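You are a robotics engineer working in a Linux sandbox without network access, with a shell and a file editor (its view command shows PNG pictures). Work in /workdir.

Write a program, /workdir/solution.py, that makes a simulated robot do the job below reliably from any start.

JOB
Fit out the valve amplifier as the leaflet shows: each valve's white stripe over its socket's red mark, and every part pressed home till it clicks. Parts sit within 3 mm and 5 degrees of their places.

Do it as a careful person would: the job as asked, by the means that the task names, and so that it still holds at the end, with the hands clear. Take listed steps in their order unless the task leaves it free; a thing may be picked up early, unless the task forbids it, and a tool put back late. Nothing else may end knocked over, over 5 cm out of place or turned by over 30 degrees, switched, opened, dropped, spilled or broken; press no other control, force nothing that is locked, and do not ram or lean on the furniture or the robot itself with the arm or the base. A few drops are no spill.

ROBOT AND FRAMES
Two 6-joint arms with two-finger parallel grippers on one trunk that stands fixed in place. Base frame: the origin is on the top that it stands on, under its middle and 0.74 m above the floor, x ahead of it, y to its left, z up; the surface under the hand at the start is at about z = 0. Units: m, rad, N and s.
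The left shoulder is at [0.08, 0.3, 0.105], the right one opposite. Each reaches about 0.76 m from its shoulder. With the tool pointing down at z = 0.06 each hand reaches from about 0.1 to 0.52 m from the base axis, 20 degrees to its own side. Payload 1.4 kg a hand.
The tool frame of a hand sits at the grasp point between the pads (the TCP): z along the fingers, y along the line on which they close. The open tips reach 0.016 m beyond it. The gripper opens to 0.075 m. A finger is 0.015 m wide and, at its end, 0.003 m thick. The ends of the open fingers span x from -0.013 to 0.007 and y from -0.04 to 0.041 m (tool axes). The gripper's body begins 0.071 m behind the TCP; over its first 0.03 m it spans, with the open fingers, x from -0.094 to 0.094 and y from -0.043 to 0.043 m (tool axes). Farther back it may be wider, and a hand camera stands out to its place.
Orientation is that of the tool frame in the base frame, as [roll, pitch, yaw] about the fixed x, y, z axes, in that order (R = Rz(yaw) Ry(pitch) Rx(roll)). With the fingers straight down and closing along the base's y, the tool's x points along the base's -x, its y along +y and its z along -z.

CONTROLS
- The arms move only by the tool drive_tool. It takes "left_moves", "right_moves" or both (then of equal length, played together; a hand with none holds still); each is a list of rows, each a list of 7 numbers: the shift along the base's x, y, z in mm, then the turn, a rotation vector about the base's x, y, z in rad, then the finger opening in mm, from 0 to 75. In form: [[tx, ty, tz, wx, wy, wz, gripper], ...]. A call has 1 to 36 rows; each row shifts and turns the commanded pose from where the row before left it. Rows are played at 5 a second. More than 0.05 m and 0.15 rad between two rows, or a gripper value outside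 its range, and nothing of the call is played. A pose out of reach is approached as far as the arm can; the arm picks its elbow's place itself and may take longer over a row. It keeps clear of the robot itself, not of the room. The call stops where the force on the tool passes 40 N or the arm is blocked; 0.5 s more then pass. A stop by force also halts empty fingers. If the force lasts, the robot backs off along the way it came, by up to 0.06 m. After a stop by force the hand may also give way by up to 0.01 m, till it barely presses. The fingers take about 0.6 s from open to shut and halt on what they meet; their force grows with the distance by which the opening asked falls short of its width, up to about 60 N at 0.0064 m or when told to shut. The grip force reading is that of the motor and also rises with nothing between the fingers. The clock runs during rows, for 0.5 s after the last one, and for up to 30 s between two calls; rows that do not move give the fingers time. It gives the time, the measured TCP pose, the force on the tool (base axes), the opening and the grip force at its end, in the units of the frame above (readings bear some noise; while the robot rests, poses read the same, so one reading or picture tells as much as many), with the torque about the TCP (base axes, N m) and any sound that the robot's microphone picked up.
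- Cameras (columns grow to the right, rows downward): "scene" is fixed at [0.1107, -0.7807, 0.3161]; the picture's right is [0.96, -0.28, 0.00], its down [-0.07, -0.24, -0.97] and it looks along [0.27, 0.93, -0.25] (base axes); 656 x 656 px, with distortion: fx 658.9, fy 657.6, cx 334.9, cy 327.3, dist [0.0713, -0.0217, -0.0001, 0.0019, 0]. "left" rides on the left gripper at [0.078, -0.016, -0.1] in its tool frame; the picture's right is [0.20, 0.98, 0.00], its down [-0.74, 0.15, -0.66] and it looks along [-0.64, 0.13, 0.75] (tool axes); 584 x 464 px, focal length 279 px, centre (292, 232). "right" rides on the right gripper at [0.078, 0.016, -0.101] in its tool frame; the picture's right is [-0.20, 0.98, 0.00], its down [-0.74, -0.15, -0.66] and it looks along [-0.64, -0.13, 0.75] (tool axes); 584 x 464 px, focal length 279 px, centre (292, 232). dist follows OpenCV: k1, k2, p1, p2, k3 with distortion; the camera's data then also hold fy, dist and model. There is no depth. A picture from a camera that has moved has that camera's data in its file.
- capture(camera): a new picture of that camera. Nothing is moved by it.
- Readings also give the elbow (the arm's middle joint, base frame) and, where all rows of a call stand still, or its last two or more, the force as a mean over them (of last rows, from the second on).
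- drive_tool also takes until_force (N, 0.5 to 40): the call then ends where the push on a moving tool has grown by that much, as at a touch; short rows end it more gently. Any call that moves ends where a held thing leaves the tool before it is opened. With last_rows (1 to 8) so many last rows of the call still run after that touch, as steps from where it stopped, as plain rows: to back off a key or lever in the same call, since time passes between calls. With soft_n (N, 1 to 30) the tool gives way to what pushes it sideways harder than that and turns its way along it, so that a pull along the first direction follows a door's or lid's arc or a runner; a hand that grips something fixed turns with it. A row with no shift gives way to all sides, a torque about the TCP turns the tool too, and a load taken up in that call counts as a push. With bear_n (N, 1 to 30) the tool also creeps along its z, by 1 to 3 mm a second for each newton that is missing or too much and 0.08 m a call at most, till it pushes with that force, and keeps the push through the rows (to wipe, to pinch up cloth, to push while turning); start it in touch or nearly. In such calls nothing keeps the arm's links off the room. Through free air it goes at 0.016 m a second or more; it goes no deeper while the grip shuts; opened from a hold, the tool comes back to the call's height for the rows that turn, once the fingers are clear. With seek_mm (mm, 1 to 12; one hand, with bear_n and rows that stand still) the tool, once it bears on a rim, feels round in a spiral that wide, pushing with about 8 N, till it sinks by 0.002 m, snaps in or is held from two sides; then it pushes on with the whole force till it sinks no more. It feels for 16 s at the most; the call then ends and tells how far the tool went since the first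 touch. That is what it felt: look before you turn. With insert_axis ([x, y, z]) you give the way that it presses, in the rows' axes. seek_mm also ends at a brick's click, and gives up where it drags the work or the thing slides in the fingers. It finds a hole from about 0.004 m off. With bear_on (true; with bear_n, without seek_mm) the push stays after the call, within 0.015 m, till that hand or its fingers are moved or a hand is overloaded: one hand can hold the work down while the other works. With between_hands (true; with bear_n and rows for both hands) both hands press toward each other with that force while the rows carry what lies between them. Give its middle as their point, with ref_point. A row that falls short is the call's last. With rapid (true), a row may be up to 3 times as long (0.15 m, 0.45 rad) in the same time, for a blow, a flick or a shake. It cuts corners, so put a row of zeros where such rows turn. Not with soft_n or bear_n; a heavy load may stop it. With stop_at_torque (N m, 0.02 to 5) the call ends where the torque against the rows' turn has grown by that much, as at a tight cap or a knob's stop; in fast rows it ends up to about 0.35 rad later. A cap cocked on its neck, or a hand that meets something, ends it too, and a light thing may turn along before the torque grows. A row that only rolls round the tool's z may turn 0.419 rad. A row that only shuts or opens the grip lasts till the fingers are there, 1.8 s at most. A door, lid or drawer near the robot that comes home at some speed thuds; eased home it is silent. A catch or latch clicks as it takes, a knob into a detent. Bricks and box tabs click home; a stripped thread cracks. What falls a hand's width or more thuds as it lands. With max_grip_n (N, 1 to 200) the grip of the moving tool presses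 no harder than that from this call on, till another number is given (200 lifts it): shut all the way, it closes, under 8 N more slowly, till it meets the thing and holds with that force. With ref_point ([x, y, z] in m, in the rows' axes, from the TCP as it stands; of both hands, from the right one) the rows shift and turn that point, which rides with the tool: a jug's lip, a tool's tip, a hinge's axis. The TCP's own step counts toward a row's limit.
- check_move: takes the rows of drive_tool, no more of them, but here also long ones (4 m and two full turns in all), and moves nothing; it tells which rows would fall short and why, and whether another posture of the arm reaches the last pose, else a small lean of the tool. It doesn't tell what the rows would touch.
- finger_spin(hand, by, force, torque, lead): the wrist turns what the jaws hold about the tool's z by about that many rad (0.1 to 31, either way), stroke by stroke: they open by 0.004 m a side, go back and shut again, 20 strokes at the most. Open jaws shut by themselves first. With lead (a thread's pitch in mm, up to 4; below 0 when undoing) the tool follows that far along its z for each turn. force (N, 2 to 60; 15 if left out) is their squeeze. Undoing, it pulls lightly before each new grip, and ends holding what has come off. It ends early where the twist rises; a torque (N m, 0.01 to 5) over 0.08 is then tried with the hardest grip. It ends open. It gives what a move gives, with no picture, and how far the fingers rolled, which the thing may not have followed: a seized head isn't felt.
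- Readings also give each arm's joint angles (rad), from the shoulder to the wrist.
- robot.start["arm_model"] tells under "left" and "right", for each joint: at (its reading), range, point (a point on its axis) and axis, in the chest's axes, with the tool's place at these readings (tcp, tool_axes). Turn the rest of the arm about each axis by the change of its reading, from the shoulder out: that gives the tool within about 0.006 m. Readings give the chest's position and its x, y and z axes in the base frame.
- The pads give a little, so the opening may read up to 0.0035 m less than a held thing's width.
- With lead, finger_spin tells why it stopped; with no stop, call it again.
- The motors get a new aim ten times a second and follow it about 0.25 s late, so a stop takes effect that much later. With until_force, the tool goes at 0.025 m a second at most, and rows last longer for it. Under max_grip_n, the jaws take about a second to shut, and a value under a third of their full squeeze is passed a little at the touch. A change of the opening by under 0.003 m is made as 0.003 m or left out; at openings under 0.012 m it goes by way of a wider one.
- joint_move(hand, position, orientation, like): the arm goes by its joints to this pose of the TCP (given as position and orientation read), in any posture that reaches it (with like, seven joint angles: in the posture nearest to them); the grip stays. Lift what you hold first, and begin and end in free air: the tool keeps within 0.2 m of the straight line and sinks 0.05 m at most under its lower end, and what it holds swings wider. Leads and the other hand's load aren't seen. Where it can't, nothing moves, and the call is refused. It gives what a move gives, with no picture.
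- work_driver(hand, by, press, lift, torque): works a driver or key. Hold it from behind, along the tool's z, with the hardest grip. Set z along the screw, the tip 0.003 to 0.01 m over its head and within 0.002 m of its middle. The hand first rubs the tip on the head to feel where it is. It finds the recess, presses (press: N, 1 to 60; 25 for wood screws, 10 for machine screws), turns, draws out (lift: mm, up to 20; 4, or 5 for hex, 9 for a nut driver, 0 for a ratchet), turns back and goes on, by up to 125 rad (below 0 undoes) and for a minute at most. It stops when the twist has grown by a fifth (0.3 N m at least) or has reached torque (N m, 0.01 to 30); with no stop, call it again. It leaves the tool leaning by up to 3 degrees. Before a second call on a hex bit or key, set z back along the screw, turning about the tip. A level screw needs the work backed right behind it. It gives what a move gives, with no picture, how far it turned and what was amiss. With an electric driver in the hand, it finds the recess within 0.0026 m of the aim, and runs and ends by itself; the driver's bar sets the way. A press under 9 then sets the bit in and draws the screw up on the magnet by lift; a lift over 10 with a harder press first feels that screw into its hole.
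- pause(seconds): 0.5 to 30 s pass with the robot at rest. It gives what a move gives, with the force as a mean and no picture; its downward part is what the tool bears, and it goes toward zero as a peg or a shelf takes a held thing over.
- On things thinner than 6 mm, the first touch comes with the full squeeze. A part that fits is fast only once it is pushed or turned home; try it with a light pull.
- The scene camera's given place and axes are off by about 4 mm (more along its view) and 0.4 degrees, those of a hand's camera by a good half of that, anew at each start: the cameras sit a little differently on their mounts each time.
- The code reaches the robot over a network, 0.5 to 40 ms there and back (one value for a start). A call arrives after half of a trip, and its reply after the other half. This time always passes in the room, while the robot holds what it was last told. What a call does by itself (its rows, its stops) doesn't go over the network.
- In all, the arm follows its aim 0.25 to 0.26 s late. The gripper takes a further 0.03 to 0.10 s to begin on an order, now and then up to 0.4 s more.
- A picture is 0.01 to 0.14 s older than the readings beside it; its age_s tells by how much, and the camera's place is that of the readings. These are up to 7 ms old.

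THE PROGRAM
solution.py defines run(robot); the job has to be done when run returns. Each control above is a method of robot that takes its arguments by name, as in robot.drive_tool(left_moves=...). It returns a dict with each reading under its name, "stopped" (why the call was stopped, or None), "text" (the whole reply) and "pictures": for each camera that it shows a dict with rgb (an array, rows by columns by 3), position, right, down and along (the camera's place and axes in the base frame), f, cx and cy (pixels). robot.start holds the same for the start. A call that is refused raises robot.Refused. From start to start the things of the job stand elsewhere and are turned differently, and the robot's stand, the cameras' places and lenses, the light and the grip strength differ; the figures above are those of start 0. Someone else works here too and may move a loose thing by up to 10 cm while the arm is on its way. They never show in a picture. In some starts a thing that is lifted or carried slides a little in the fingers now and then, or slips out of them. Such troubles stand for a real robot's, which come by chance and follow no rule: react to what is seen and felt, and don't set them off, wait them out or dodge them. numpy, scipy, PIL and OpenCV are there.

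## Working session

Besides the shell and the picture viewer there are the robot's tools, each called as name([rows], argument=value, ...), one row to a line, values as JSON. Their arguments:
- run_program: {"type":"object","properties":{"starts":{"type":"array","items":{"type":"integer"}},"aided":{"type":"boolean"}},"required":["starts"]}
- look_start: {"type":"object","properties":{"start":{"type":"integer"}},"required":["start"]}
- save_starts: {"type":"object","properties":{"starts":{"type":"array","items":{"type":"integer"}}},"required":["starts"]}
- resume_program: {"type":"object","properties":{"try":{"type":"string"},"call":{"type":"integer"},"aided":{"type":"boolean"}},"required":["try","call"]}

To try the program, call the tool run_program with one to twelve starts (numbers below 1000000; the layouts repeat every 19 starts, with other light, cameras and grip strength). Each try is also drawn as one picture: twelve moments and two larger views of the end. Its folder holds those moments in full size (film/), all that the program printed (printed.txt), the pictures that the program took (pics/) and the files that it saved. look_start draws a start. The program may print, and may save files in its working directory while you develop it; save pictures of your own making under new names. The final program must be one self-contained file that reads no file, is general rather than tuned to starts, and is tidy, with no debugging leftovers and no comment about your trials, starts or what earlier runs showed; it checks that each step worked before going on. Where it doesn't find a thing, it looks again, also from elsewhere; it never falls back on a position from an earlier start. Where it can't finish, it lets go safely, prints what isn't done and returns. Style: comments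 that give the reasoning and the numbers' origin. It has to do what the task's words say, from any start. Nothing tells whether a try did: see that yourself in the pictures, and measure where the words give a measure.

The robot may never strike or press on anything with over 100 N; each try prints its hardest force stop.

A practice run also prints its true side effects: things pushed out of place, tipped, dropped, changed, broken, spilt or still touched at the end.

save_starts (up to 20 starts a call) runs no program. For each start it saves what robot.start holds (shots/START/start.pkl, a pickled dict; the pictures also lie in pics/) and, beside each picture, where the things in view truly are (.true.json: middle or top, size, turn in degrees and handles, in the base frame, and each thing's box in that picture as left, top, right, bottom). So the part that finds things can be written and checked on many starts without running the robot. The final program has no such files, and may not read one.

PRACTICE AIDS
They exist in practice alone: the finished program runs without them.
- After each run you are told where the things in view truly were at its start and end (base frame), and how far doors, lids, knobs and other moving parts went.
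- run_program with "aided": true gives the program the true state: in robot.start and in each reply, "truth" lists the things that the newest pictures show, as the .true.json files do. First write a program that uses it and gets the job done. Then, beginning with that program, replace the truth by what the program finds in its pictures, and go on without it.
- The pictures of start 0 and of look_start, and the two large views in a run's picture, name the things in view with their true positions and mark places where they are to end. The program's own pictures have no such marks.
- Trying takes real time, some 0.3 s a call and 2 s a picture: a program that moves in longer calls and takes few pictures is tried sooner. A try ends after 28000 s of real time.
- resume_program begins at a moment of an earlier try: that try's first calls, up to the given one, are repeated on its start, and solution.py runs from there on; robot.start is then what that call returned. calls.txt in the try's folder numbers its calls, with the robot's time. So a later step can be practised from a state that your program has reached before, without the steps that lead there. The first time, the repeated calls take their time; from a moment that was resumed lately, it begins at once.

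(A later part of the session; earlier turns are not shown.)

View /workdir/tmp/a.png

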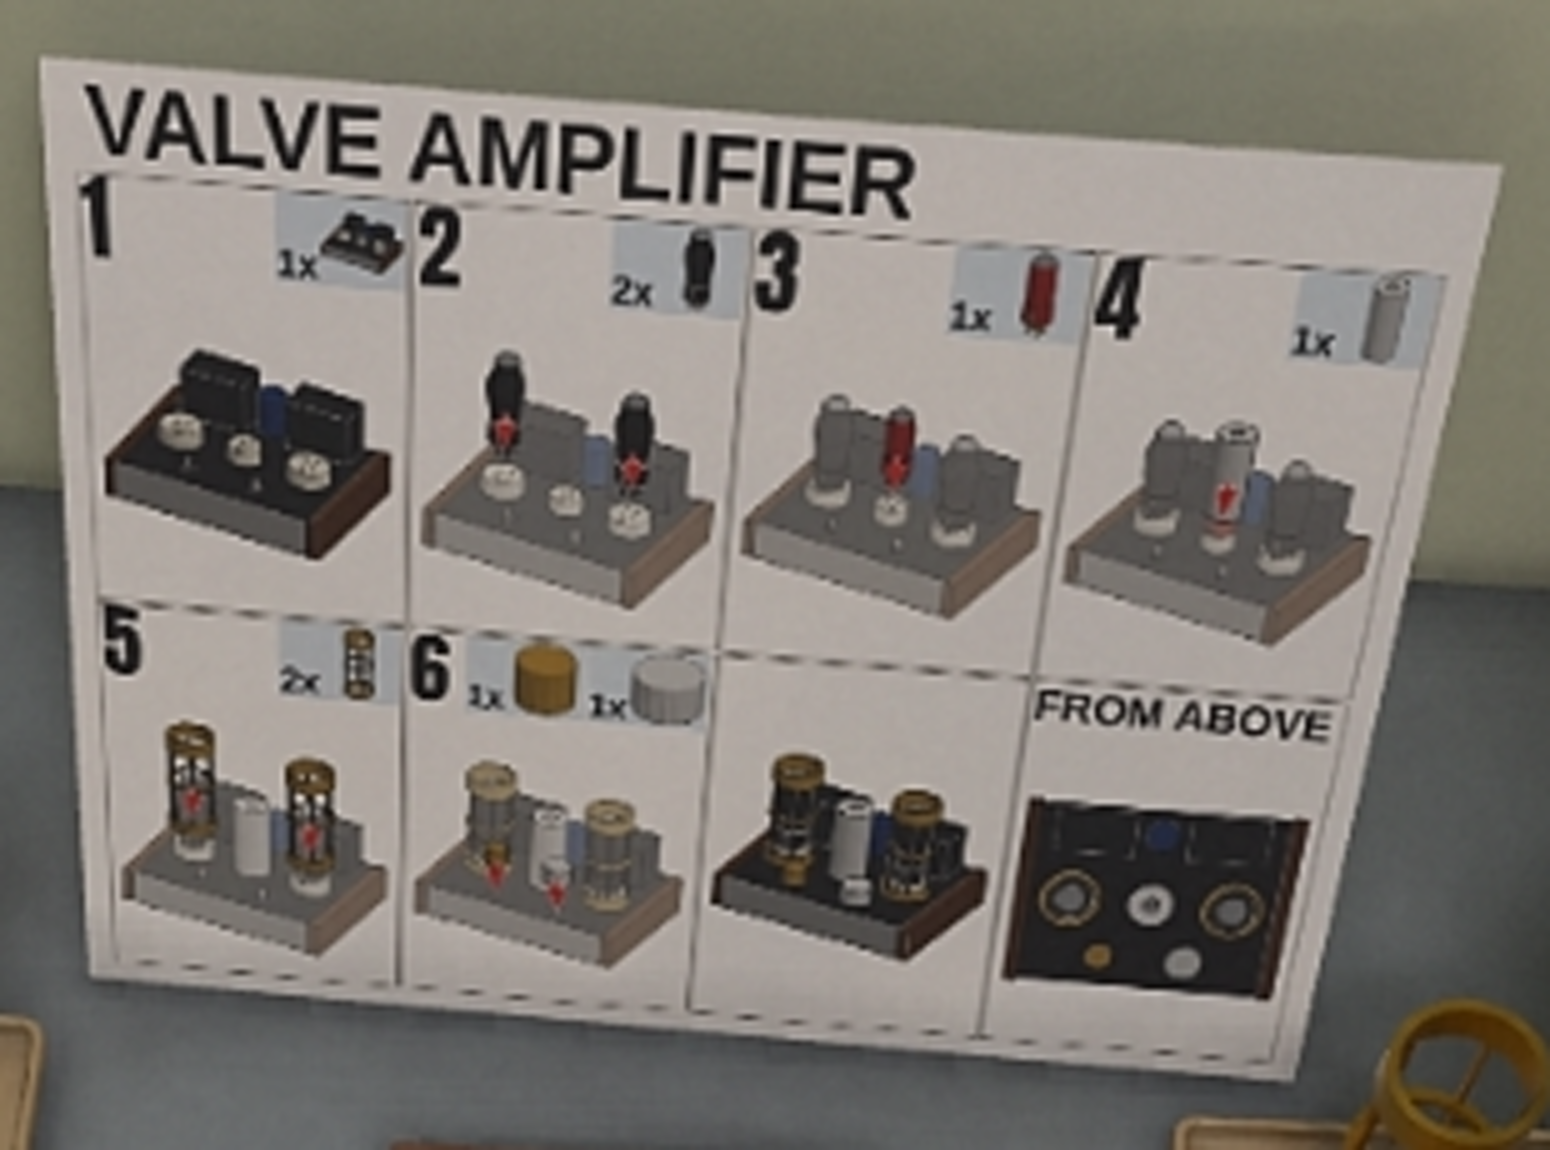

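View /workdir/tmp/m1.png

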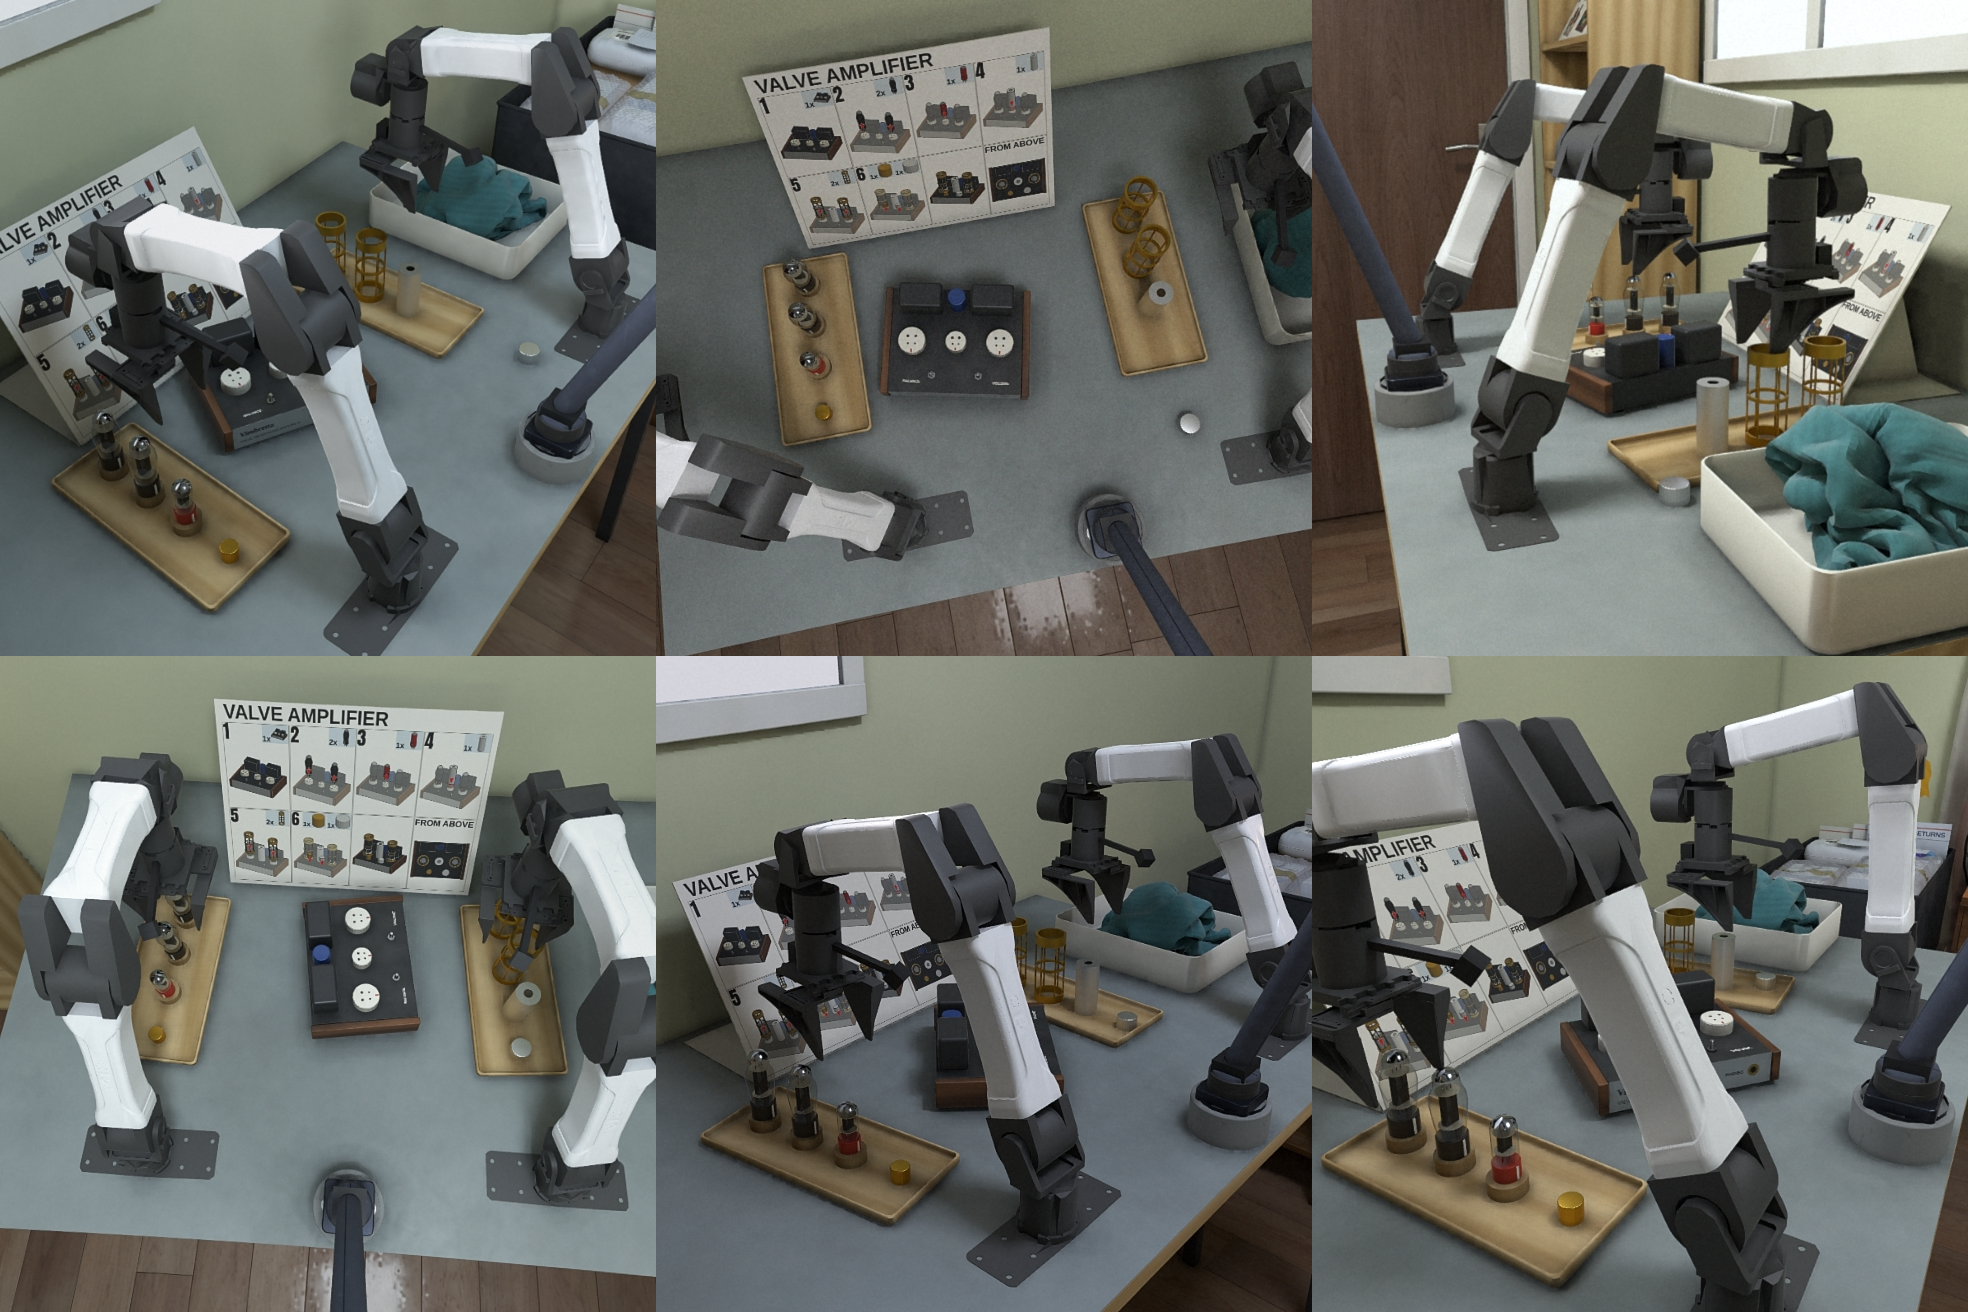

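```bash
cd /workdir; python3 -c "
import cv2,numpy as np
ims=[cv2.imread(f'shots/{i}/pics/000_{c}.png') for i,c in [(5,'left'),(6,'left'),(10,'left'),(2,'right'),(9,'right'),(11,'right')]]
cv2.imwrite('tmp/a.png',np.vstack([np.hstack(ims[:3]),np.hstack(ims[3:])]))
"; cat shots/5/pics/000_left.true.json
```

```text
{"time_s": 0.0, "things": [{"name": "valve amplifier", "centre": [0.328, 0.073, 0.048], "size": [0.23, 0.17, 0.096], "yaw": -179.0, "tilt": 0, "foot_top_z": [0.0, 0.096], "box": [0, 0, 126, 267]}, {"name": "large valve", "centre": [0.463, 0.275, 0.059], "size": [0.037, 0.037, 0.107], "yaw": -84.0, "tilt": 0, "foot_top_z": [0.005, 0.112], "box": [210, 267, 254, 365]}, {"name": "large valve", "centre": [0.393, 0.268, 0.059], "size": [0.037, 0.037, 0.107], "yaw": -84.0, "tilt": 0, "foot_top_z": [0.005, 0.112], "box": [201, 211, 254, 314]}, {"name": "small valve", "centre": [0.324, 0.26, 0.044], "size": [0.028, 0.028, 0.078], "yaw": -84.0, "tilt": 0, "foot_top_z": [0.005, 0.083], "box": [201, 134, 252, 206]}, {"name": "shield can", "centre": [0.329, -0.287, 0.047], "size": [0.037, 0.035, 0.086], "yaw": -90.0, "tilt": 0, "foot_top_z": [0.004, 0.09]}, {"name": "valve guard", "centre": [0.484, -0.287, 0.062], "size": [0.05, 0.048, 0.116], "yaw": -90.0, "tilt": 0, "foot_top_z": [0.004, 0.12]}, {"name": "valve guard", "centre": [0.404, -0.287, 0.062], "size": [0.05, 0.048, 0.116], "yaw": -90.0, "tilt": 0, "foot_top_z": [0.004, 0.12]}, {"name": "volume knob", "centre": [0.161, -0.301, 0.01], "size": [0.032, 0.032, 0.02], "yaw": 9.0, "tilt": 0, "foot_top_z": [0.0, 0.02]}, {"name": "balance knob", "centre": [0.249, 0.252, 0.014], "size": [0.024, 0.024, 0.02], "yaw": -84.0, "tilt": 0, "foot_top_z": [0.004, 0.024], "box": [207, 7, 250, 56]}, {"name": "valve tray", "centre":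 [0.358, 0.264, 0.01], "size": [0.14, 0.3, 0.019], "yaw": -84.0, "tilt": 0, "foot_top_z": [0.0, 0.019], "box": [109, 0, 347, 301]}, {"name": "guard tray", "centre": [0.374, -0.287, 0.007], "size": [0.14, 0.3, 0.013], "yaw": -90.0, "tilt": 0, "foot_top_z": [0.0, 0.013]}, {"name": "teal t-shirt", "centre": [0.369, -0.532, 0.05], "corners": [[0.464, -0.612, 0.009], [0.487, -0.486, 0.014], [0.283, -0.444, 0.072], [0.267, -0.627, 0.019]], "top_z": 0.145, "own_corners": [[0.326, -0.63, 0.006], [0.345, -0.598, 0.005], [0.409, -0.628, 0.035], [0.394, -0.628, 0.008]], "lies_open": 0.12, "neck": [0.391, -0.473, 0.083]}, {"name": "washing basket", "centre": [0.375, -0.528, 0.035], "size": [0.3, 0.232, 0.07], "yaw": 180.0, "tilt": 0, "foot_top_z": [0.0, 0.07]}, {"name": "amplifier leaflet", "centre": [0.631, 0.014, 0.133], "size": [0.42, 0.193, 0.265], "yaw": -90.0, "tilt": 0, "foot_top_z": [0.0, 0.265], "box": [0, 282, 196, 464]}]}
```

View /workdir/tmp/a.png

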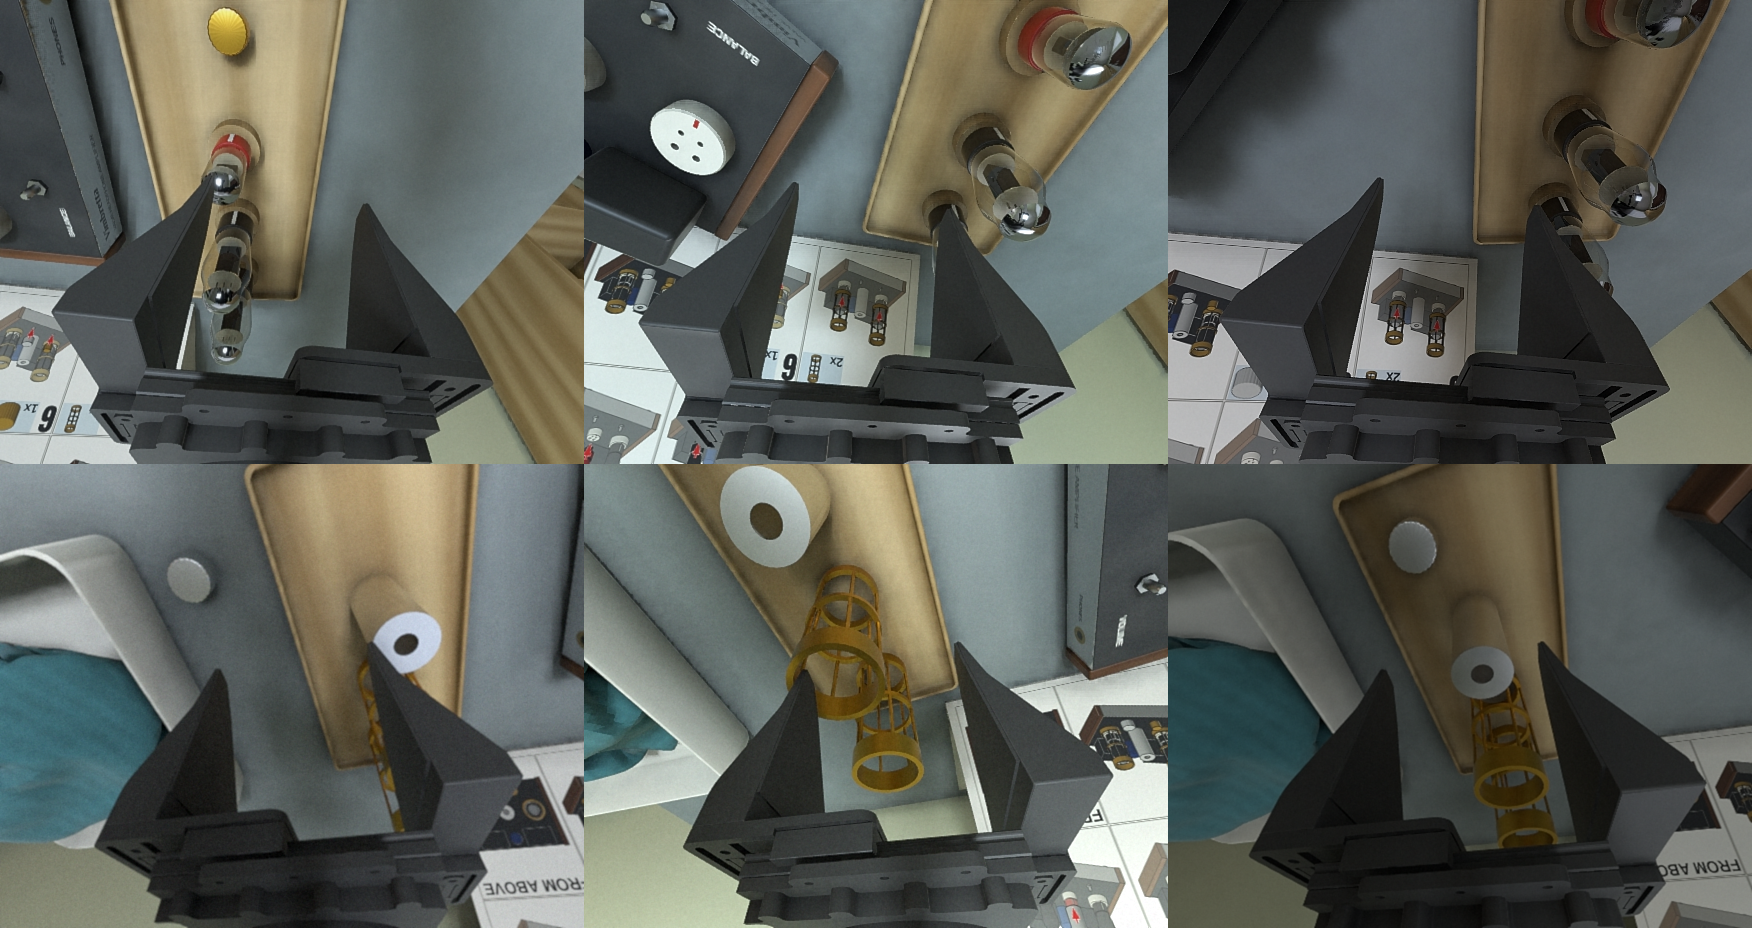

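```bash
cd /workdir; mkdir -p exp; cat > exp/base.py <<'EOF'
import numpy as np, pickle, time, os
from scipy.spatial.transform import Rotation as Rot
DOWN=np.diag([-1.,1.,-1.])
def Rz(a): return Rot.from_euler('z',a).as_matrix()
def Ry(a): return Rot.from_euler('y',a).as_matrix()
def Rx(a): return Rot.from_euler('x',a).as_matrix()
class A:
    def __init__(s,robot):
        s.r=robot; s.last=robot.start; s.log=[]
    def pose(s,h):
        return np.array(s.last[h+'_position']),Rot.from_euler('xyz',s.last[h+'_orientation']).as_matrix()
    def drive(s,h,rows,**k):
        t=time.time()
        s.last=s.r.drive_tool(**{h+'_moves':[list(map(float,r)) for r in rows]},**k)
        s.dt=time.time()-t
        return s.last
    def go(s,h,p,R,g=75,step=0.03,rest=1,**k):
        p0,R0=s.pose(h)
        d=np.array(p)-p0; w=Rot.from_matrix(R@R0.T).as_rotvec()
        n=max(1,int(np.ceil(max(np.linalg.norm(d)/step,np.linalg.norm(w)/0.12))))
        rows=[[*(d/n*1000),*(w/n),g]]*n+[[0]*6+[g]]*rest
        r=s.drive(h,rows,**k)
        p1,R1=s.pose(h)
        print('go',h,np.round(p,4),'err mm',np.round((p1-p)*1000,1),'deg',np.round(np.degrees(Rot.from_matrix(R1@R.T).as_rotvec()),2),'F',r[h+'_wrist_force'],'stop',r['stopped'],'pics',list(r.get('pictures',{})),'dt %.1f'%s.dt)
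        return r
    def cap(s,c,tag=''):
        t=time.time()
        r=s.r.capture(camera=c)
        s.log.append((tag,c,r,dict(s.last)))
        print('cap',c,tag,'%.1f'%(time.time()-t))
        return r
    def save(s):
        pickle.dump(s.log,open('log.pkl','wb'))
EOF
cat exp/base.py > solution.py; cat >> solution.py <<'EOF'
def run(robot):
    print(os.getcwd(), os.listdir('.'), os.path.exists('/workdir/exp'))
    a=A(robot)
    print(robot.start.keys())
    T={t['name']:t for t in robot.start['truth']} if isinstance(robot.start['truth'],list) else robot.start['truth']
    print(T)
    h='left'
    p,R=a.pose(h)
    r=a.go(h,p+[0,0,0.12],DOWN); print(r['text']); print(r.keys())
    for i in range(3):
        r=a.drive(h,[[0,0,0,0,0,0,75]]*2); print(r['left_position'],r['left_orientation'])
    for i in range(3):
        r=a.drive(h,[[2,0,0,0,0,0,75]]); print(r['left_position'],r['left_orientation'])
    for i in range(3):
        r=a.drive(h,[[0,2,0,0,0,0,75]]); print(r['left_position'],r['left_orientation'])
    for i in range(3):
        r=a.drive(h,[[0,0,-2,0,0,0,75]]); print(r['left_position'],r['left_orientation'])
    c=np.array([0.32,0.173])
    for (dx,dy,z,yaw,pitch) in [(0,0,0.22,0,0),(0,0,0.14,0,0),(-0.05,0,0.12,0,0),(0,0.05,0.14,-0.8,0),(0,-0.05,0.14,0.8,0),(0,0,0.14,-1.6,0),(0,0,0.14,-2.2,0),(0.0,0,0.16,0,0.5),(-0.06,0,0.11,0,-0.4)]:
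        a.go(h,[c[0]+dx,c[1]+dy,z],Rz(yaw)@Ry(pitch)@DOWN)
        r=a.cap('left')
    print(r['text']); print(r.keys())
    a.cap('scene')
    a.save()
EOF
```

```text
(no output)
```

run_program(starts=[7], aided=true)

```text
start 7: the program ran to its end; ended at 33 s after 32 calls; force stops 0; side effects: none; picture: runs/003_start7/film.png
truly, at the start (base frame, m): valve amplifier middle [0.32, 0.173, 0.048], turned -102.0 degrees; large valve middle [0.467, 0.398, 0.059], turned -90.0 degrees; large valve middle [0.397, 0.398, 0.059], turned -90.0 degrees; small valve middle [0.327, 0.398, 0.044], turned -90.0 degrees; shield can middle [0.325, -0.145, 0.047], turned -90.0 degrees; valve guard middle [0.48, -0.145, 0.062], turned -90.0 degrees; valve guard middle [0.4, -0.145, 0.062], turned -90.0 degrees; volume knob middle [0.129, -0.158, 0.01], turned 112.0 degrees; balance knob middle [0.252, 0.399, 0.014], turned -90.0 degrees; teal t-shirt middle [0.369, -0.432, 0.05], its own corners (two of the hem, then the upper outer ends) [[0.326, -0.53, 0.006], [0.345, -0.498, 0.005], [0.409, -0.528, 0.035], [0.394, -0.528, 0.008]], the middle of its top edge [0.391, -0.373, 0.083], 12% lying open; washing basket middle [0.375, -0.428, 0.035], turned 180.0 degrees; guard tray middle [0.37, -0.145, 0.007], turned -90.0 degrees; valve tray middle [0.362, 0.398, 0.01], turned -90.0 degrees
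truly, at the end (base frame, m): valve amplifier middle [0.32, 0.173, 0.048], turned -102.0 degrees; large valve middle [0.467, 0.398, 0.059], turned -90.0 degrees; large valve middle [0.397, 0.398, 0.059], turned -90.0 degrees; small valve middle [0.327, 0.398, 0.044], turned -90.0 degrees; shield can middle [0.325, -0.145, 0.047], turned -90.0 degrees; valve guard middle [0.48, -0.145, 0.062], turned -90.0 degrees; valve guard middle [0.4, -0.145, 0.062], turned -90.0 degrees; volume knob middle [0.129, -0.158, 0.01], turned 112.0 degrees; balance knob middle [0.252, 0.399, 0.014], turned -90.0 degrees; teal t-shirt middle [0.369, -0.432, 0.05], its own corners (two of the hem, then the upper outer ends) [[0.326, -0.53, 0.006], [0.345, -0.498, 0.005], [0.409, -0.528, 0.035], [0.394, -0.528, 0.008]], the middle of its top edge [0.391, -0.373, 0.083], 12% lying open; washing basket middle [0.375, -0.428, 0.035], turned 180.0 degrees; guard tray middle [0.37, -0.145, 0.007], turned -90.0 degrees; valve tray middle [0.362, 0.398, 0.01], turned -90.0 degrees; amplifier leaflet middle [0.626, 0.178, 0.133], turned -90.0 degrees
ool's z of: [1.047, -0.175]
chest position: [0.0, -0.0001, 0.1051]
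chest axes: [[1.0, 0.0, 0.0], [0.0, 1.0, 0.0], [0.0, 0.0, 1.0]]
dict_keys(['stopped', 'text', 'time', 'left_position', 'left_orientation', 'left_wrist_force', 'left_moment', 'left_gripper_width', 'left_finger_force', 'left_joint angles', 'left_elbow', 'left hand out of reach, approached as far as the arm can', 'right_position', 'right_orientation', 'right_wrist_force', 'right_moment', 'right_gripper_width', 'right_finger_force', 'right_joint angles', 'right_elbow', "left joints allow a turn about the tool's z of", 'chest position', 'chest axes', 'truth', 'pictures'])
[0.2204, 0.6129, 0.1605] [3.122, 0.005, -3.138]
[0.2204, 0.613, 0.1605] [3.122, 0.005, -3.138]
[0.2204, 0.613, 0.1605] [3.122, 0.005, -3.138]
[0.2216, 0.6127, 0.1602] [3.122, 0.005, -3.138]
[0.2244, 0.6138, 0.1607] [3.122, 0.007, -3.14]
[0.226, 0.6132, 0.1601] [3.124, 0.005, -3.14]
[0.2267, 0.6155, 0.1595] [3.122, 0.005, -3.14]
[0.2266, 0.6165, 0.1591] [3.123, 0.007, -3.138]
[0.227, 0.618, 0.1583] [3.122, 0.005, -3.138]
[0.2274, 0.6179, 0.1584] [3.122, 0.007, -3.138]
[0.2279, 0.6182, 0.1563] [3.129, 0.003, -3.138]
[0.2279, 0.6193, 0.1562] [3.126, 0.005, -3.138]
go left [0.32  0.173 0.22 ] err mm [-50.7 252.  -40.5] deg [ 0.21 -0.29 -0.09] F [1.4, 1.3, 1.0] stop None pics [] dt 1.2
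cap left  0.9
go left [0.32  0.173 0.14 ] err mm [-2.8 -1.1  1.7] deg [ 0.02  0.29 -0.09] F [0.0, 1.7, -1.5] stop None pics [] dt 1.7
cap left  0.5
go left [0.27  0.173 0.12 ] err mm [ 2.   0.1 -0.5] deg [-0.09  0.23  0.49] F [3.4, -1.3, 1.4] stop None pics [] dt 1.9
cap left  0.5
go left [0.32  0.223 0.14 ] err mm [ 0.2 -1.5 -0.5] deg [-0.07 -0.91 -0.09] F [-1.4, -0.3, -0.5] stop None pics [] dt 1.4
cap left  0.9
go left [0.32  0.123 0.14 ] err mm [ 2.1  2.  -1.5] deg [-0.07  0.1  -0.25] F [1.6, -0.7, 1.5] stop None pics [] dt 1.8
cap left  0.7
go left [0.32  0.173 0.14 ] err mm [-2.1 -0.2  0.8] deg [0.01 0.43 0.25] F [-2.6, 1.8, -1.8] stop None pics [] dt 2.0
cap left  1.1
go left [0.32  0.173 0.14 ] err mm [ 0.8 -0.8  0.7] deg [-0.07  0.09  0.02] F [0.4, 0.1, 1.2] stop None pics [] dt 1.3
cap left  0.9
go left [0.32  0.173 0.16 ] err mm [ -0.8  -0.8 -16.4] deg [-23.98 -13.   -94.15] F [1.1, -0.4, 0.9] stop None pics [] dt 1.1
cap left  0.6
go left [0.26  0.173 0.11 ] err mm [1.2 1.3 1.2] deg [-0.24  0.52 -0.01] F [0.6, 0.8, 0.6] stop None pics [] dt 1.7
cap left  0.9
taken
dict_keys(['stopped', 'text', 'taken', 'truth', 'pictures'])
cap scene  0.8
```

```bash
cd /workdir; ls runs/003_start7 runs/003_start7/pics; head -c 6000 runs/003_start7/printed.txt | cut -c1-400; cat runs/003_start7/calls.txt | cut -c1-200 | head -8
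```

```text
runs/003_start7:
calls.txt
film
film.png
log.pkl
pics
printed.txt
solution.py

runs/003_start7/pics:
000_left.json
000_left.png
000_right.json
000_right.png
000_scene.json
000_scene.png
017_left.json
017_left.png
019_left.json
019_left.png
021_left.json
021_left.png
024_left.json
024_left.png
026_left.json
026_left.png
029_left.json
029_left.png
031_left.json
031_left.png
033_left.json
033_left.png
036_left.json
036_left.png
037_scene.json
037_scene.png
/workdir/runs/003_start7 ['.link', 'solution.py', 'printed.txt', 'pics'] True
dict_keys(['stopped', 'text', 'time', 'left_position', 'left_orientation', 'left_wrist_force', 'left_moment', 'left_gripper_width', 'left_finger_force', 'left_joint angles', 'left_elbow', 'right_position', 'right_orientation', 'right_wrist_force', 'right_moment', 'right_gripper_width', 'right_finger_force', 'right_joint angles', 'right_elbow', 'chest position', 'chest axes', 'truth', 'pictures', '
{'valve amplifier': {'name': 'valve amplifier', 'centre': [0.32, 0.173, 0.048], 'size': [0.23, 0.17, 0.096], 'yaw': -102.0, 'tilt': 0, 'foot_top_z': [0.0, 0.096]}, 'large valve': {'name': 'large valve', 'centre': [0.397, 0.398, 0.059], 'size': [0.037, 0.037, 0.107], 'yaw': -90.0, 'tilt': 0, 'foot_top_z': [0.005, 0.112]}, 'small valve': {'name': 'small valve', 'centre': [0.327, 0.398, 0.044], 'size
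go left [0.2212 0.6144 0.2328] err mm [ -1.2  -1.6 -72.5] deg [ 1.01 -0.28  0.32] F [-3.0, -5.0, -3.6] stop None pics [] dt 0.7
time: 1.1
left_position: [0.22, 0.6128, 0.1603]
left_orientation: [3.124, 0.005, -3.136]
left_wrist_force: [-3.0, -5.0, -3.6]
left_moment: [0.02, -0.02, -0.02]
left_gripper_width: 0.0749
left_finger_force: 0.1
left_joint angles: [-0.99, 0.4, 0.0, 1.201, 1.524, 1.576, -0.986]
left_elbow: [0.1268, 0.403, 0.3481]
left hand out of reach, approached as far as the arm can: row 3 (row 3: joint 4 at its end (1 is at the shoulder); short by 0.024 m and 0.0 rad)
right_position: [0.3951, -0.2962, 0.1198]
right_orientation: [3.133, -0.044, -3.138]
right_wrist_force: [0.3, -0.3, -0.7]
right_moment: [0.0, 0.04, -0.02]
right_gripper_width: 0.0749
right_finger_force: 0.0
right_joint angles: [0.007, 0.464, 0.0, 1.281, 1.44, 1.562, 0.002]
right_elbow: [0.1981, -0.299, 0.341]
left joints allow a turn about the tool's z of: [1.047, -0.175]
chest position: [0.0, -0.0001, 0.1051]
chest axes: [[1.0, 0.0, 0.0], [0.0, 1.0, 0.0], [0.0, 0.0, 1.0]]
dict_keys(['stopped', 'text', 'time', 'left_position', 'left_orientation', 'left_wrist_force', 'left_moment', 'left_gripper_width', 'left_finger_force', 'left_joint angles', 'left_elbow', 'left hand out of reach, approached as far as the arm can', 'right_position', 'right_orientation', 'right_wrist_force', 'right_moment', 'right_gripper_width', 'right_finger_force', 'right_joint angles', 'right_el
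[0.2204, 0.6129, 0.1605] [3.122, 0.005, -3.138]
[0.2204, 0.613, 0.1605] [3.122, 0.005, -3.138]
[0.2204, 0.613, 0.1605] [3.122, 0.005, -3.138]
[0.2216, 0.6127, 0.1602] [3.122, 0.005, -3.138]
[0.2244, 0.6138, 0.1607] [3.122, 0.007, -3.14]
[0.226, 0.6132, 0.1601] [3.124, 0.005, -3.14]
[0.2267, 0.6155, 0.1595] [3.122, 0.005, -3.14]
[0.2266, 0.6165, 0.1591] [3.123, 0.007, -3.138]
[0.227, 0.618, 0.1583] [3.122, 0.005, -3.138]
[0.2274, 0.6179, 0.1584] [3.122, 0.007, -3.138]
[0.2279, 0.6182, 0.1563] [3.129, 0.003, -3.138]
[0.2279, 0.6193, 0.1562] [3.126, 0.005, -3.138]
go left [0.32  0.173 0.22 ] err mm [-50.7 252.  -40.5] deg [ 0.21 -0.29 -0.09] F [1.4, 1.3, 1.0] stop None pics [] dt 1.2
cap left  0.9
go left [0.32  0.173 0.14 ] err mm [-2.8 -1.1  1.7] deg [ 0.02  0.29 -0.09] F [0.0, 1.7, -1.5] stop None pics [] dt 1.7
cap left  0.5
go left [0.27  0.173 0.12 ] err mm [ 2.   0.1 -0.5] deg [-0.09  0.23  0.49] F [3.4, -1.3, 1.4] stop None pics [] dt 1.9
cap left  0.5
go left [0.32  0.223 0.14 ] err mm [ 0.2 -1.5 -0.5] deg [-0.07 -0.91 -0.09] F [-1.4, -0.3, -0.5] stop None pics [] dt 1.4
cap left  0.9
go left [0.32  0.123 0.14 ] err mm [ 2.1  2.  -1.5] deg [-0.07  0.1  -0.25] F [1.6, -0.7, 1.5] stop None pics [] dt 1.8
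cap left  0.7
go left [0.32  0.173 0.14 ] err mm [-2.1 -0.2  0.8] deg [0.01 0.43 0.25] F [-2.6, 1.8, -1.8] stop None pics [] dt 2.0
cap left  1.1
go left [0.32  0.173 0.14 ] err mm [ 0.8 -0.8  0.7] deg [-0.07  0.09  0.02] F [0.4, 0.1, 1.2] stop None pics [] dt 1.3
cap left  0.9
go left [0.32  0.173 0.16 ] err mm [ -0.8  -0.8 -16.4] deg [-23.98 -13.   -94.15] F [1.1, -0.4, 0.9] stop None pics [] dt 1.1
cap left  0.6
go left [0.26  0.173 0.11 ] err mm [1.2 1.3 1.2] deg [-0.24  0.52 -0.01] F [0.6, 0.8, 0.6] stop None pics [] dt 1.7
cap left  0.9
taken
dict_keys(['stopped', 'text', 'taken', 'truth', 'pictures'])
cap scene  0.8
1 1.1 s drive_tool
2 2.0 s drive_tool
3 2.9 s drive_tool
4 3.8 s drive_tool
5 4.5 s drive_tool
6 5.2 s drive_tool
7 5.9 s drive_tool
8 6.6 s drive_tool
```

```bash
cd /workdir; cat > exp/mont.py <<'EOF'
import sys,cv2,numpy as np,glob
def mont(files,out,cols=3,scale=1.0):
    ims=[cv2.imread(f) if isinstance(f,str) else f for f in files]
    h=max(i.shape[0] for i in ims); w=max(i.shape[1] for i in ims)
    ims2=[]
    for f,i in zip(files,ims):
        c=np.zeros((h,w,3),np.uint8); c[:i.shape[0],:i.shape[1]]=i
        if isinstance(f,str): cv2.putText(c,f.split('/')[-1][:-4],(4,h-6),0,0.5,(0,255,255),1)
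        ims2.append(c)
    while len(ims2)%cols: ims2.append(np.zeros((h,w,3),np.uint8))
    m=np.vstack([np.hstack(ims2[i:i+cols]) for i in range(0,len(ims2),cols)])
    if scale!=1: m=cv2.resize(m,None,fx=scale,fy=scale,interpolation=cv2.INTER_AREA if scale<1 else cv2.INTER_CUBIC)
    cv2.imwrite(out,m)
if __name__=='__main__':
    mont(sys.argv[3:],'tmp/a.png',int(sys.argv[1]),float(sys.argv[2]))
EOF
python3 exp/mont.py 3 1 runs/003_start7/pics/0{19,21,24,26,29,36}_left.png
```

```text
(no output)
```

View /workdir/tmp/a.png

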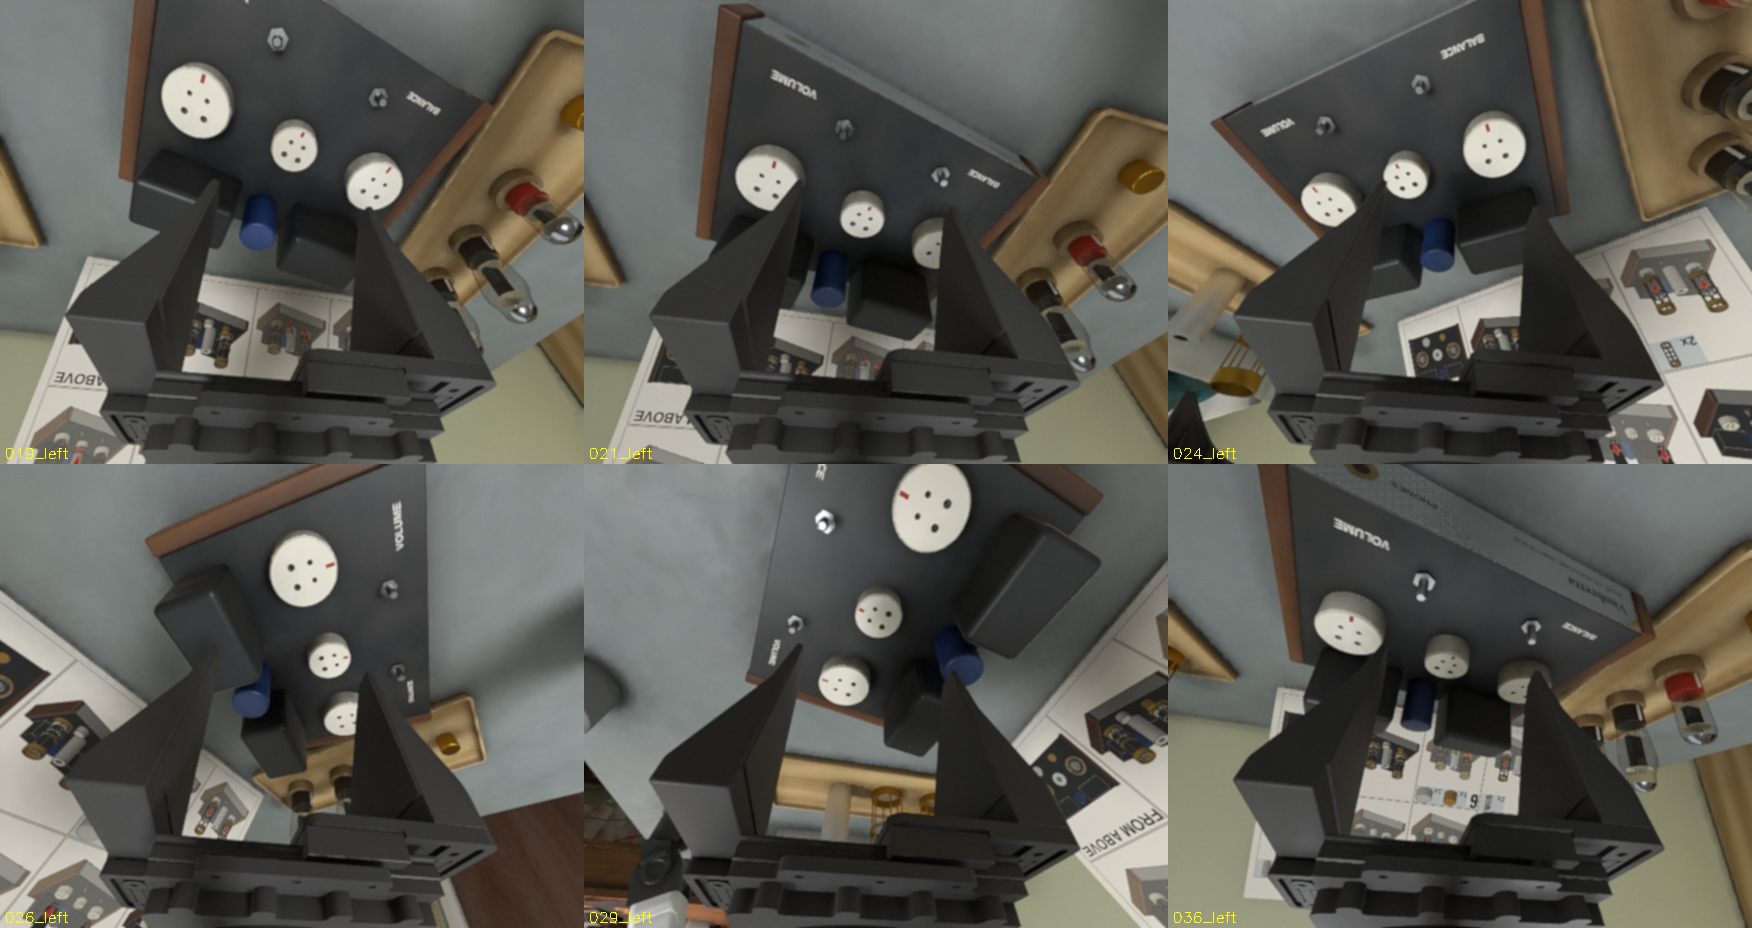

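```bash
cd /workdir; cat > exp/kin.py <<'EOF'
import numpy as np, pickle
from scipy.spatial.transform import Rotation as Rot
IDX=[0,1,3,4,5,6]
class Kin:
    def __init__(s,start,h):
        m=start['arm_model'][h]; c=np.array(start['chest position'])
        s.at=np.array(m['at'])[IDX]; s.rng=np.array(m['range'])[IDX]
        s.pt=np.array(m['point'])[IDX]+c; s.ax=np.array(m['axis'])[IDX]; s.ax/=np.linalg.norm(s.ax,axis=1)[:,None]
        s.tcp=np.array(m['tcp'])+c; s.R=Rot.from_matrix(np.array(m['tool_axes']).T).as_matrix()
    def fk(s,q,full=False):
        R=np.eye(3); t=np.zeros(3); P=[];Z=[]
        for i in range(6):
            P.append(R@s.pt[i]+t); Z.append(R@s.ax[i])
            Ri=Rot.from_rotvec(s.ax[i]*(q[i]-s.at[i])).as_matrix()
            t=t+R@(s.pt[i]-Ri@s.pt[i]); R=R@Ri
        if full: return R@s.tcp+t,R@s.R,np.array(P),np.array(Z)
        return R@s.tcp+t,R@s.R
    def ik(s,p,R,q0,it=40):
        q=np.array(q0,float)
        for _ in range(it):
            p1,R1,P,Z=s.fk(q,True)
            e=np.r_[p-p1,Rot.from_matrix(R@R1.T).as_rotvec()*0.2]
            if np.abs(e).max()<1e-5: return q
            J=np.vstack([np.cross(Z,p1-P).T,Z.T*0.2])
            d=np.linalg.solve(J.T@J+1e-5*np.eye(6),J.T@e)
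            q+=d/max(1,np.abs(d).max()/0.4)
        return None
    def margin(s,q): return np.minimum(q-s.rng[:,0],s.rng[:,1]-q)
EOF
cat > exp/t1.py <<'EOF'
import sys; sys.path.insert(0,'exp')
from kin import *
from base import Rz,Ry,DOWN
np.set_printoptions(precision=4,suppress=True,linewidth=200)
st=pickle.load(open('shots/7/start.pkl','rb'))
k=Kin(st,'left')
L=pickle.load(open('runs/003_start7/log.pkl','rb'))
for tag,c,r,last in L[:-1]:
    q=np.array(last['left_joint angles'])[IDX]
    p,R=k.fk(q); Rr=Rot.from_euler('xyz',last['left_orientation']).as_matrix()
    pic=r['pictures']['left']; Rc=np.array([pic['right'],pic['down'],pic['along']]).T
    print(q,(p-last['left_position'])*1000,np.degrees(Rot.from_matrix(R@Rr.T).as_rotvec()), Rr.T@(pic['position']-last['left_position']),Rot.from_matrix(Rr.T@Rc).as_rotvec())
st=pickle.load(open('shots/0/start.pkl','rb'))
k=Kin(st,'left')
print('max z for radius (rows) and outward pitch (cols)')
ths=[-10,0,5,10,15,20,30,40,50,60,75,90]
print('     ',ths)
for r in np.arange(0.15,0.62,0.04):
    row=[]
    for th in ths:
        zs=[]; q0=k.at.copy()
        for z in np.arange(0.0,0.5,0.01):
            q=k.ik(np.array([0.06+r,0.3,z]),Ry(-np.radians(th))@DOWN,q0)
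            if q is not None and k.margin(q).min()>0.0: zs.append(z); q0=q
        row.append('%2d-%2d'%(min(zs)*100+.1,max(zs)*100+.1) if zs else '  -  ')
    print('%.2f'%r,*row)
EOF
python3 exp/t1.py
```

```text
[-0.459  0.052  1.552  1.531  1.571 -0.459] [-0.3916 -0.1273  0.6014] [-0.0297 -0.0497  0.0974] [ 0.0786 -0.0163 -0.1012] [-0.6    -0.4901  1.3032]
[0.4   0.216 1.518 1.41  1.567 0.4  ] [ 0.1734 -0.2191  0.6043] [-0.172  -0.0753  0.0988] [ 0.0784 -0.0161 -0.1012] [-0.5987 -0.4903  1.3029]
[0.457 0.054 1.792 1.299 1.567 0.466] [-0.0989 -0.2541  0.3644] [-0.0177  0.0423  0.0304] [ 0.0784 -0.0164 -0.1011] [-0.5994 -0.4897  1.3036]
[ 0.365  0.134  1.621  1.37   1.574 -0.436] [-0.094  -0.5808  0.549 ] [-0.0997 -0.0399  0.0379] [ 0.0784 -0.0163 -0.1013] [-0.6    -0.4892  1.3036]
[0.456 0.208 1.541 1.393 1.569 1.251] [-0.1396 -0.5446  0.3912] [-0.0179 -0.0306 -0.0271] [ 0.0784 -0.0161 -0.1009] [-0.5992 -0.4895  1.3026]
[ 0.586  0.147  1.606  1.396  1.567 -1.009] [-0.0328 -0.1115 -0.1187] [0.0395 0.0396 0.0415] [ 0.078  -0.0166 -0.1011] [-0.6009 -0.4868  1.3036]
[ 0.606  0.054  1.707  1.381  1.569 -1.593] [0.0262 0.1979 0.306 ] [-0.002  -0.0156  0.0408] [ 0.0778 -0.0165 -0.1013] [-0.6018 -0.4867  1.304 ]
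[ 0.611  0.248  1.496  1.525  1.602 -1.082] [-0.0408 -0.0495 -0.0572] [0.0064 0.0332 0.0284] [ 0.0778 -0.0164 -0.1012] [-0.6007 -0.4884  1.3054]
[ 0.609 -0.3    2.135  0.979  1.785  0.574] [-0.0948 -0.1672 -0.5243] [-0.0864  0.1    -0.0195] [ 0.0782 -0.0162 -0.1011] [-0.5979 -0.4905  1.3035]
max z for radius (rows) and outward pitch (cols)
      [-10, 0, 5, 10, 15, 20, 30, 40, 50, 60, 75, 90]
0.15  0-14  0-16  0-18  0-19  0-21  0-22  0-26  0-31  1-35 10-41 20-49 28-49
0.19  0-14  0-17  0-19  0-21  0-22  0-24  0-28  0-33  1-38  4-43 15-49 24-49
0.23  0-14  0-18  0-19  0-21  0-23  0-25  0-29  0-34  0-39  3-44  9-49 17-49
0.27  0-13  0-17  0-19  0-21  0-23  0-26  0-30  0-35  0-40  1-44  9-49 15-49
0.31  0-11  0-16  0-18  0-21  0-23  0-25  0-30  0-35  0-40  0-44  5-49 13-49
0.35  0- 9  0-14  0-17  0-19  0-22  0-25  0-30  0-34  0-39  0-44  0-49  9-49
0.39  0- 5  0-12  0-15  0-17  0-20  0-23  0-28  0-33  0-38  0-42  0-49  8-49
0.43   -    0- 8  0-11  0-14  0-18  0-21  0-26  0-31  0-36  0-41  0-48  7-49
0.47   -    0- 0  0- 6  0-10  0-14  0-17  0-23  0-29  0-34  0-39  0-46  5-49
0.51   -     -     -    0- 1  0- 7  0-11  0-19  0-25  0-31  0-36  0-44  2-49
0.55   -     -     -     -     -    0- 2  0-13  0-20  0-27  0-33  0-41  0-48
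0.59   -     -     -     -     -     -    0- 4  0-14  0-22  0-29  0-38  0-45
```

```bash
cd /workdir; cat exp/kin.py >> exp/base.py; cat >> exp/base.py <<'EOF'
def tool(az,th): return Rz(np.radians(az))@Ry(-np.radians(th))@DOWN
def jgo(a,h,p,R,g=75,rest=1,sp=1.0):
    k=Kin(a.r.start,h); q0=np.array(a.last[h+'_joint angles'])[IDX]
    q1=k.ik(np.array(p,float),R,q0)
    if q1 is None or k.margin(q1).min()<0:
        print('UNREACHABLE',p,None if q1 is None else k.margin(q1)); return None
    pp=[k.fk(q0+(q1-q0)*t) for t in np.linspace(0,1,21)]
    L=max(np.linalg.norm(pp[i+1][0]-pp[i][0])/0.035 for i in range(20)); W=max(Rot.from_matrix(pp[i+1][1]@pp[i][1].T).magnitude()/0.12 for i in range(20))
    n=max(1,int(np.ceil(max(L,W)*20/sp)))
    pp=[k.fk(q0+(q1-q0)*t) for t in np.linspace(0,1,n+1)]
    rows=[[*((pp[i+1][0]-pp[i][0])*1000),*Rot.from_matrix(pp[i+1][1]@pp[i][1].T).as_rotvec(),g] for i in range(n)]+[[0]*6+[g]]*rest
    for i in range(0,len(rows),36): r=a.drive(h,rows[i:i+36])
    p1,R1=a.pose(h)
    print('jgo',h,np.round(p,4),'err mm',np.round((p1-p)*1000,1),'deg',np.round(np.degrees(Rot.from_matrix(R1@R.T).as_rotvec()),2),'F',r[h+'_wrist_force'],'stop',r['stopped'],[x for x in r if 'reach' in x])
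    return r
EOF
cat exp/base.py > solution.py; cat >> solution.py <<'EOF'
def run(robot):
    a=A(robot)
    h='left'
    jgo(a,h,[0.33,0.25,0.2],tool(0,20))
    c=np.array([0.375,0.122])
    def look(tgt,dist,az,th,tag):
        R=tool(az,th); al=R@np.array([-0.64,0.13 if h=='left' else -0.13,0.75]); dn=R@np.array([-0.74,0.15 if h=='left' else -0.15,-0.66])
        d=al-0.4*dn; d/=np.linalg.norm(d)
        p=np.array(tgt)-d*dist-R@np.array([0.078,-0.016 if h=='left' else 0.016,-0.1])
        if jgo(a,h,p,R) is not None: a.cap(h,tag)
    C=[*c,0.055]
    for dist,az,th in [(0.24,-29,20),(0.2,-29,10),(0.17,-29,0),(0.17,-29,30),(0.2,-70,20),(0.2,-110,20),(0.19,-150,-10),(0.19,20,20),(0.19,60,10),(0.19,60,-20),(0.22,-29,45)]:
        look(C,dist,az,th,'amp')
    jgo(a,h,[0.33,0.13,0.16],tool(-29,15)); a.cap(h,'amp')
    for ax in range(3):
        for sg in (1,-1):
            out=[]
            for i in range(10):
                row=[0,0,0,0,0,0,75]; row[ax]=0.5*sg
                r=a.drive(h,[row]); out.append(r['left_position'])
            print(ax,sg); print(np.round((np.array(out)-[0.33,0.13,0.16]).T*1000,1)); a.cap(h,'amp')
    jgo(a,h,[0.3,0.25,0.2],tool(0,20))
    for tgt,dist,az,th in [([0.389,0.375,0.06],0.2,60,30),([0.389,0.375,0.06],0.2,70,50),([0.319,0.379,0.04],0.2,70,50),([0.319,0.379,0.04],0.2,20,20),([0.244,0.383,0.02],0.16,20,0),([0.244,0.383,0.02],0.16,60,30)]:
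        look(tgt,dist,az,th,'valves')
    a.save()
EOF
```

```text
(no output)
```

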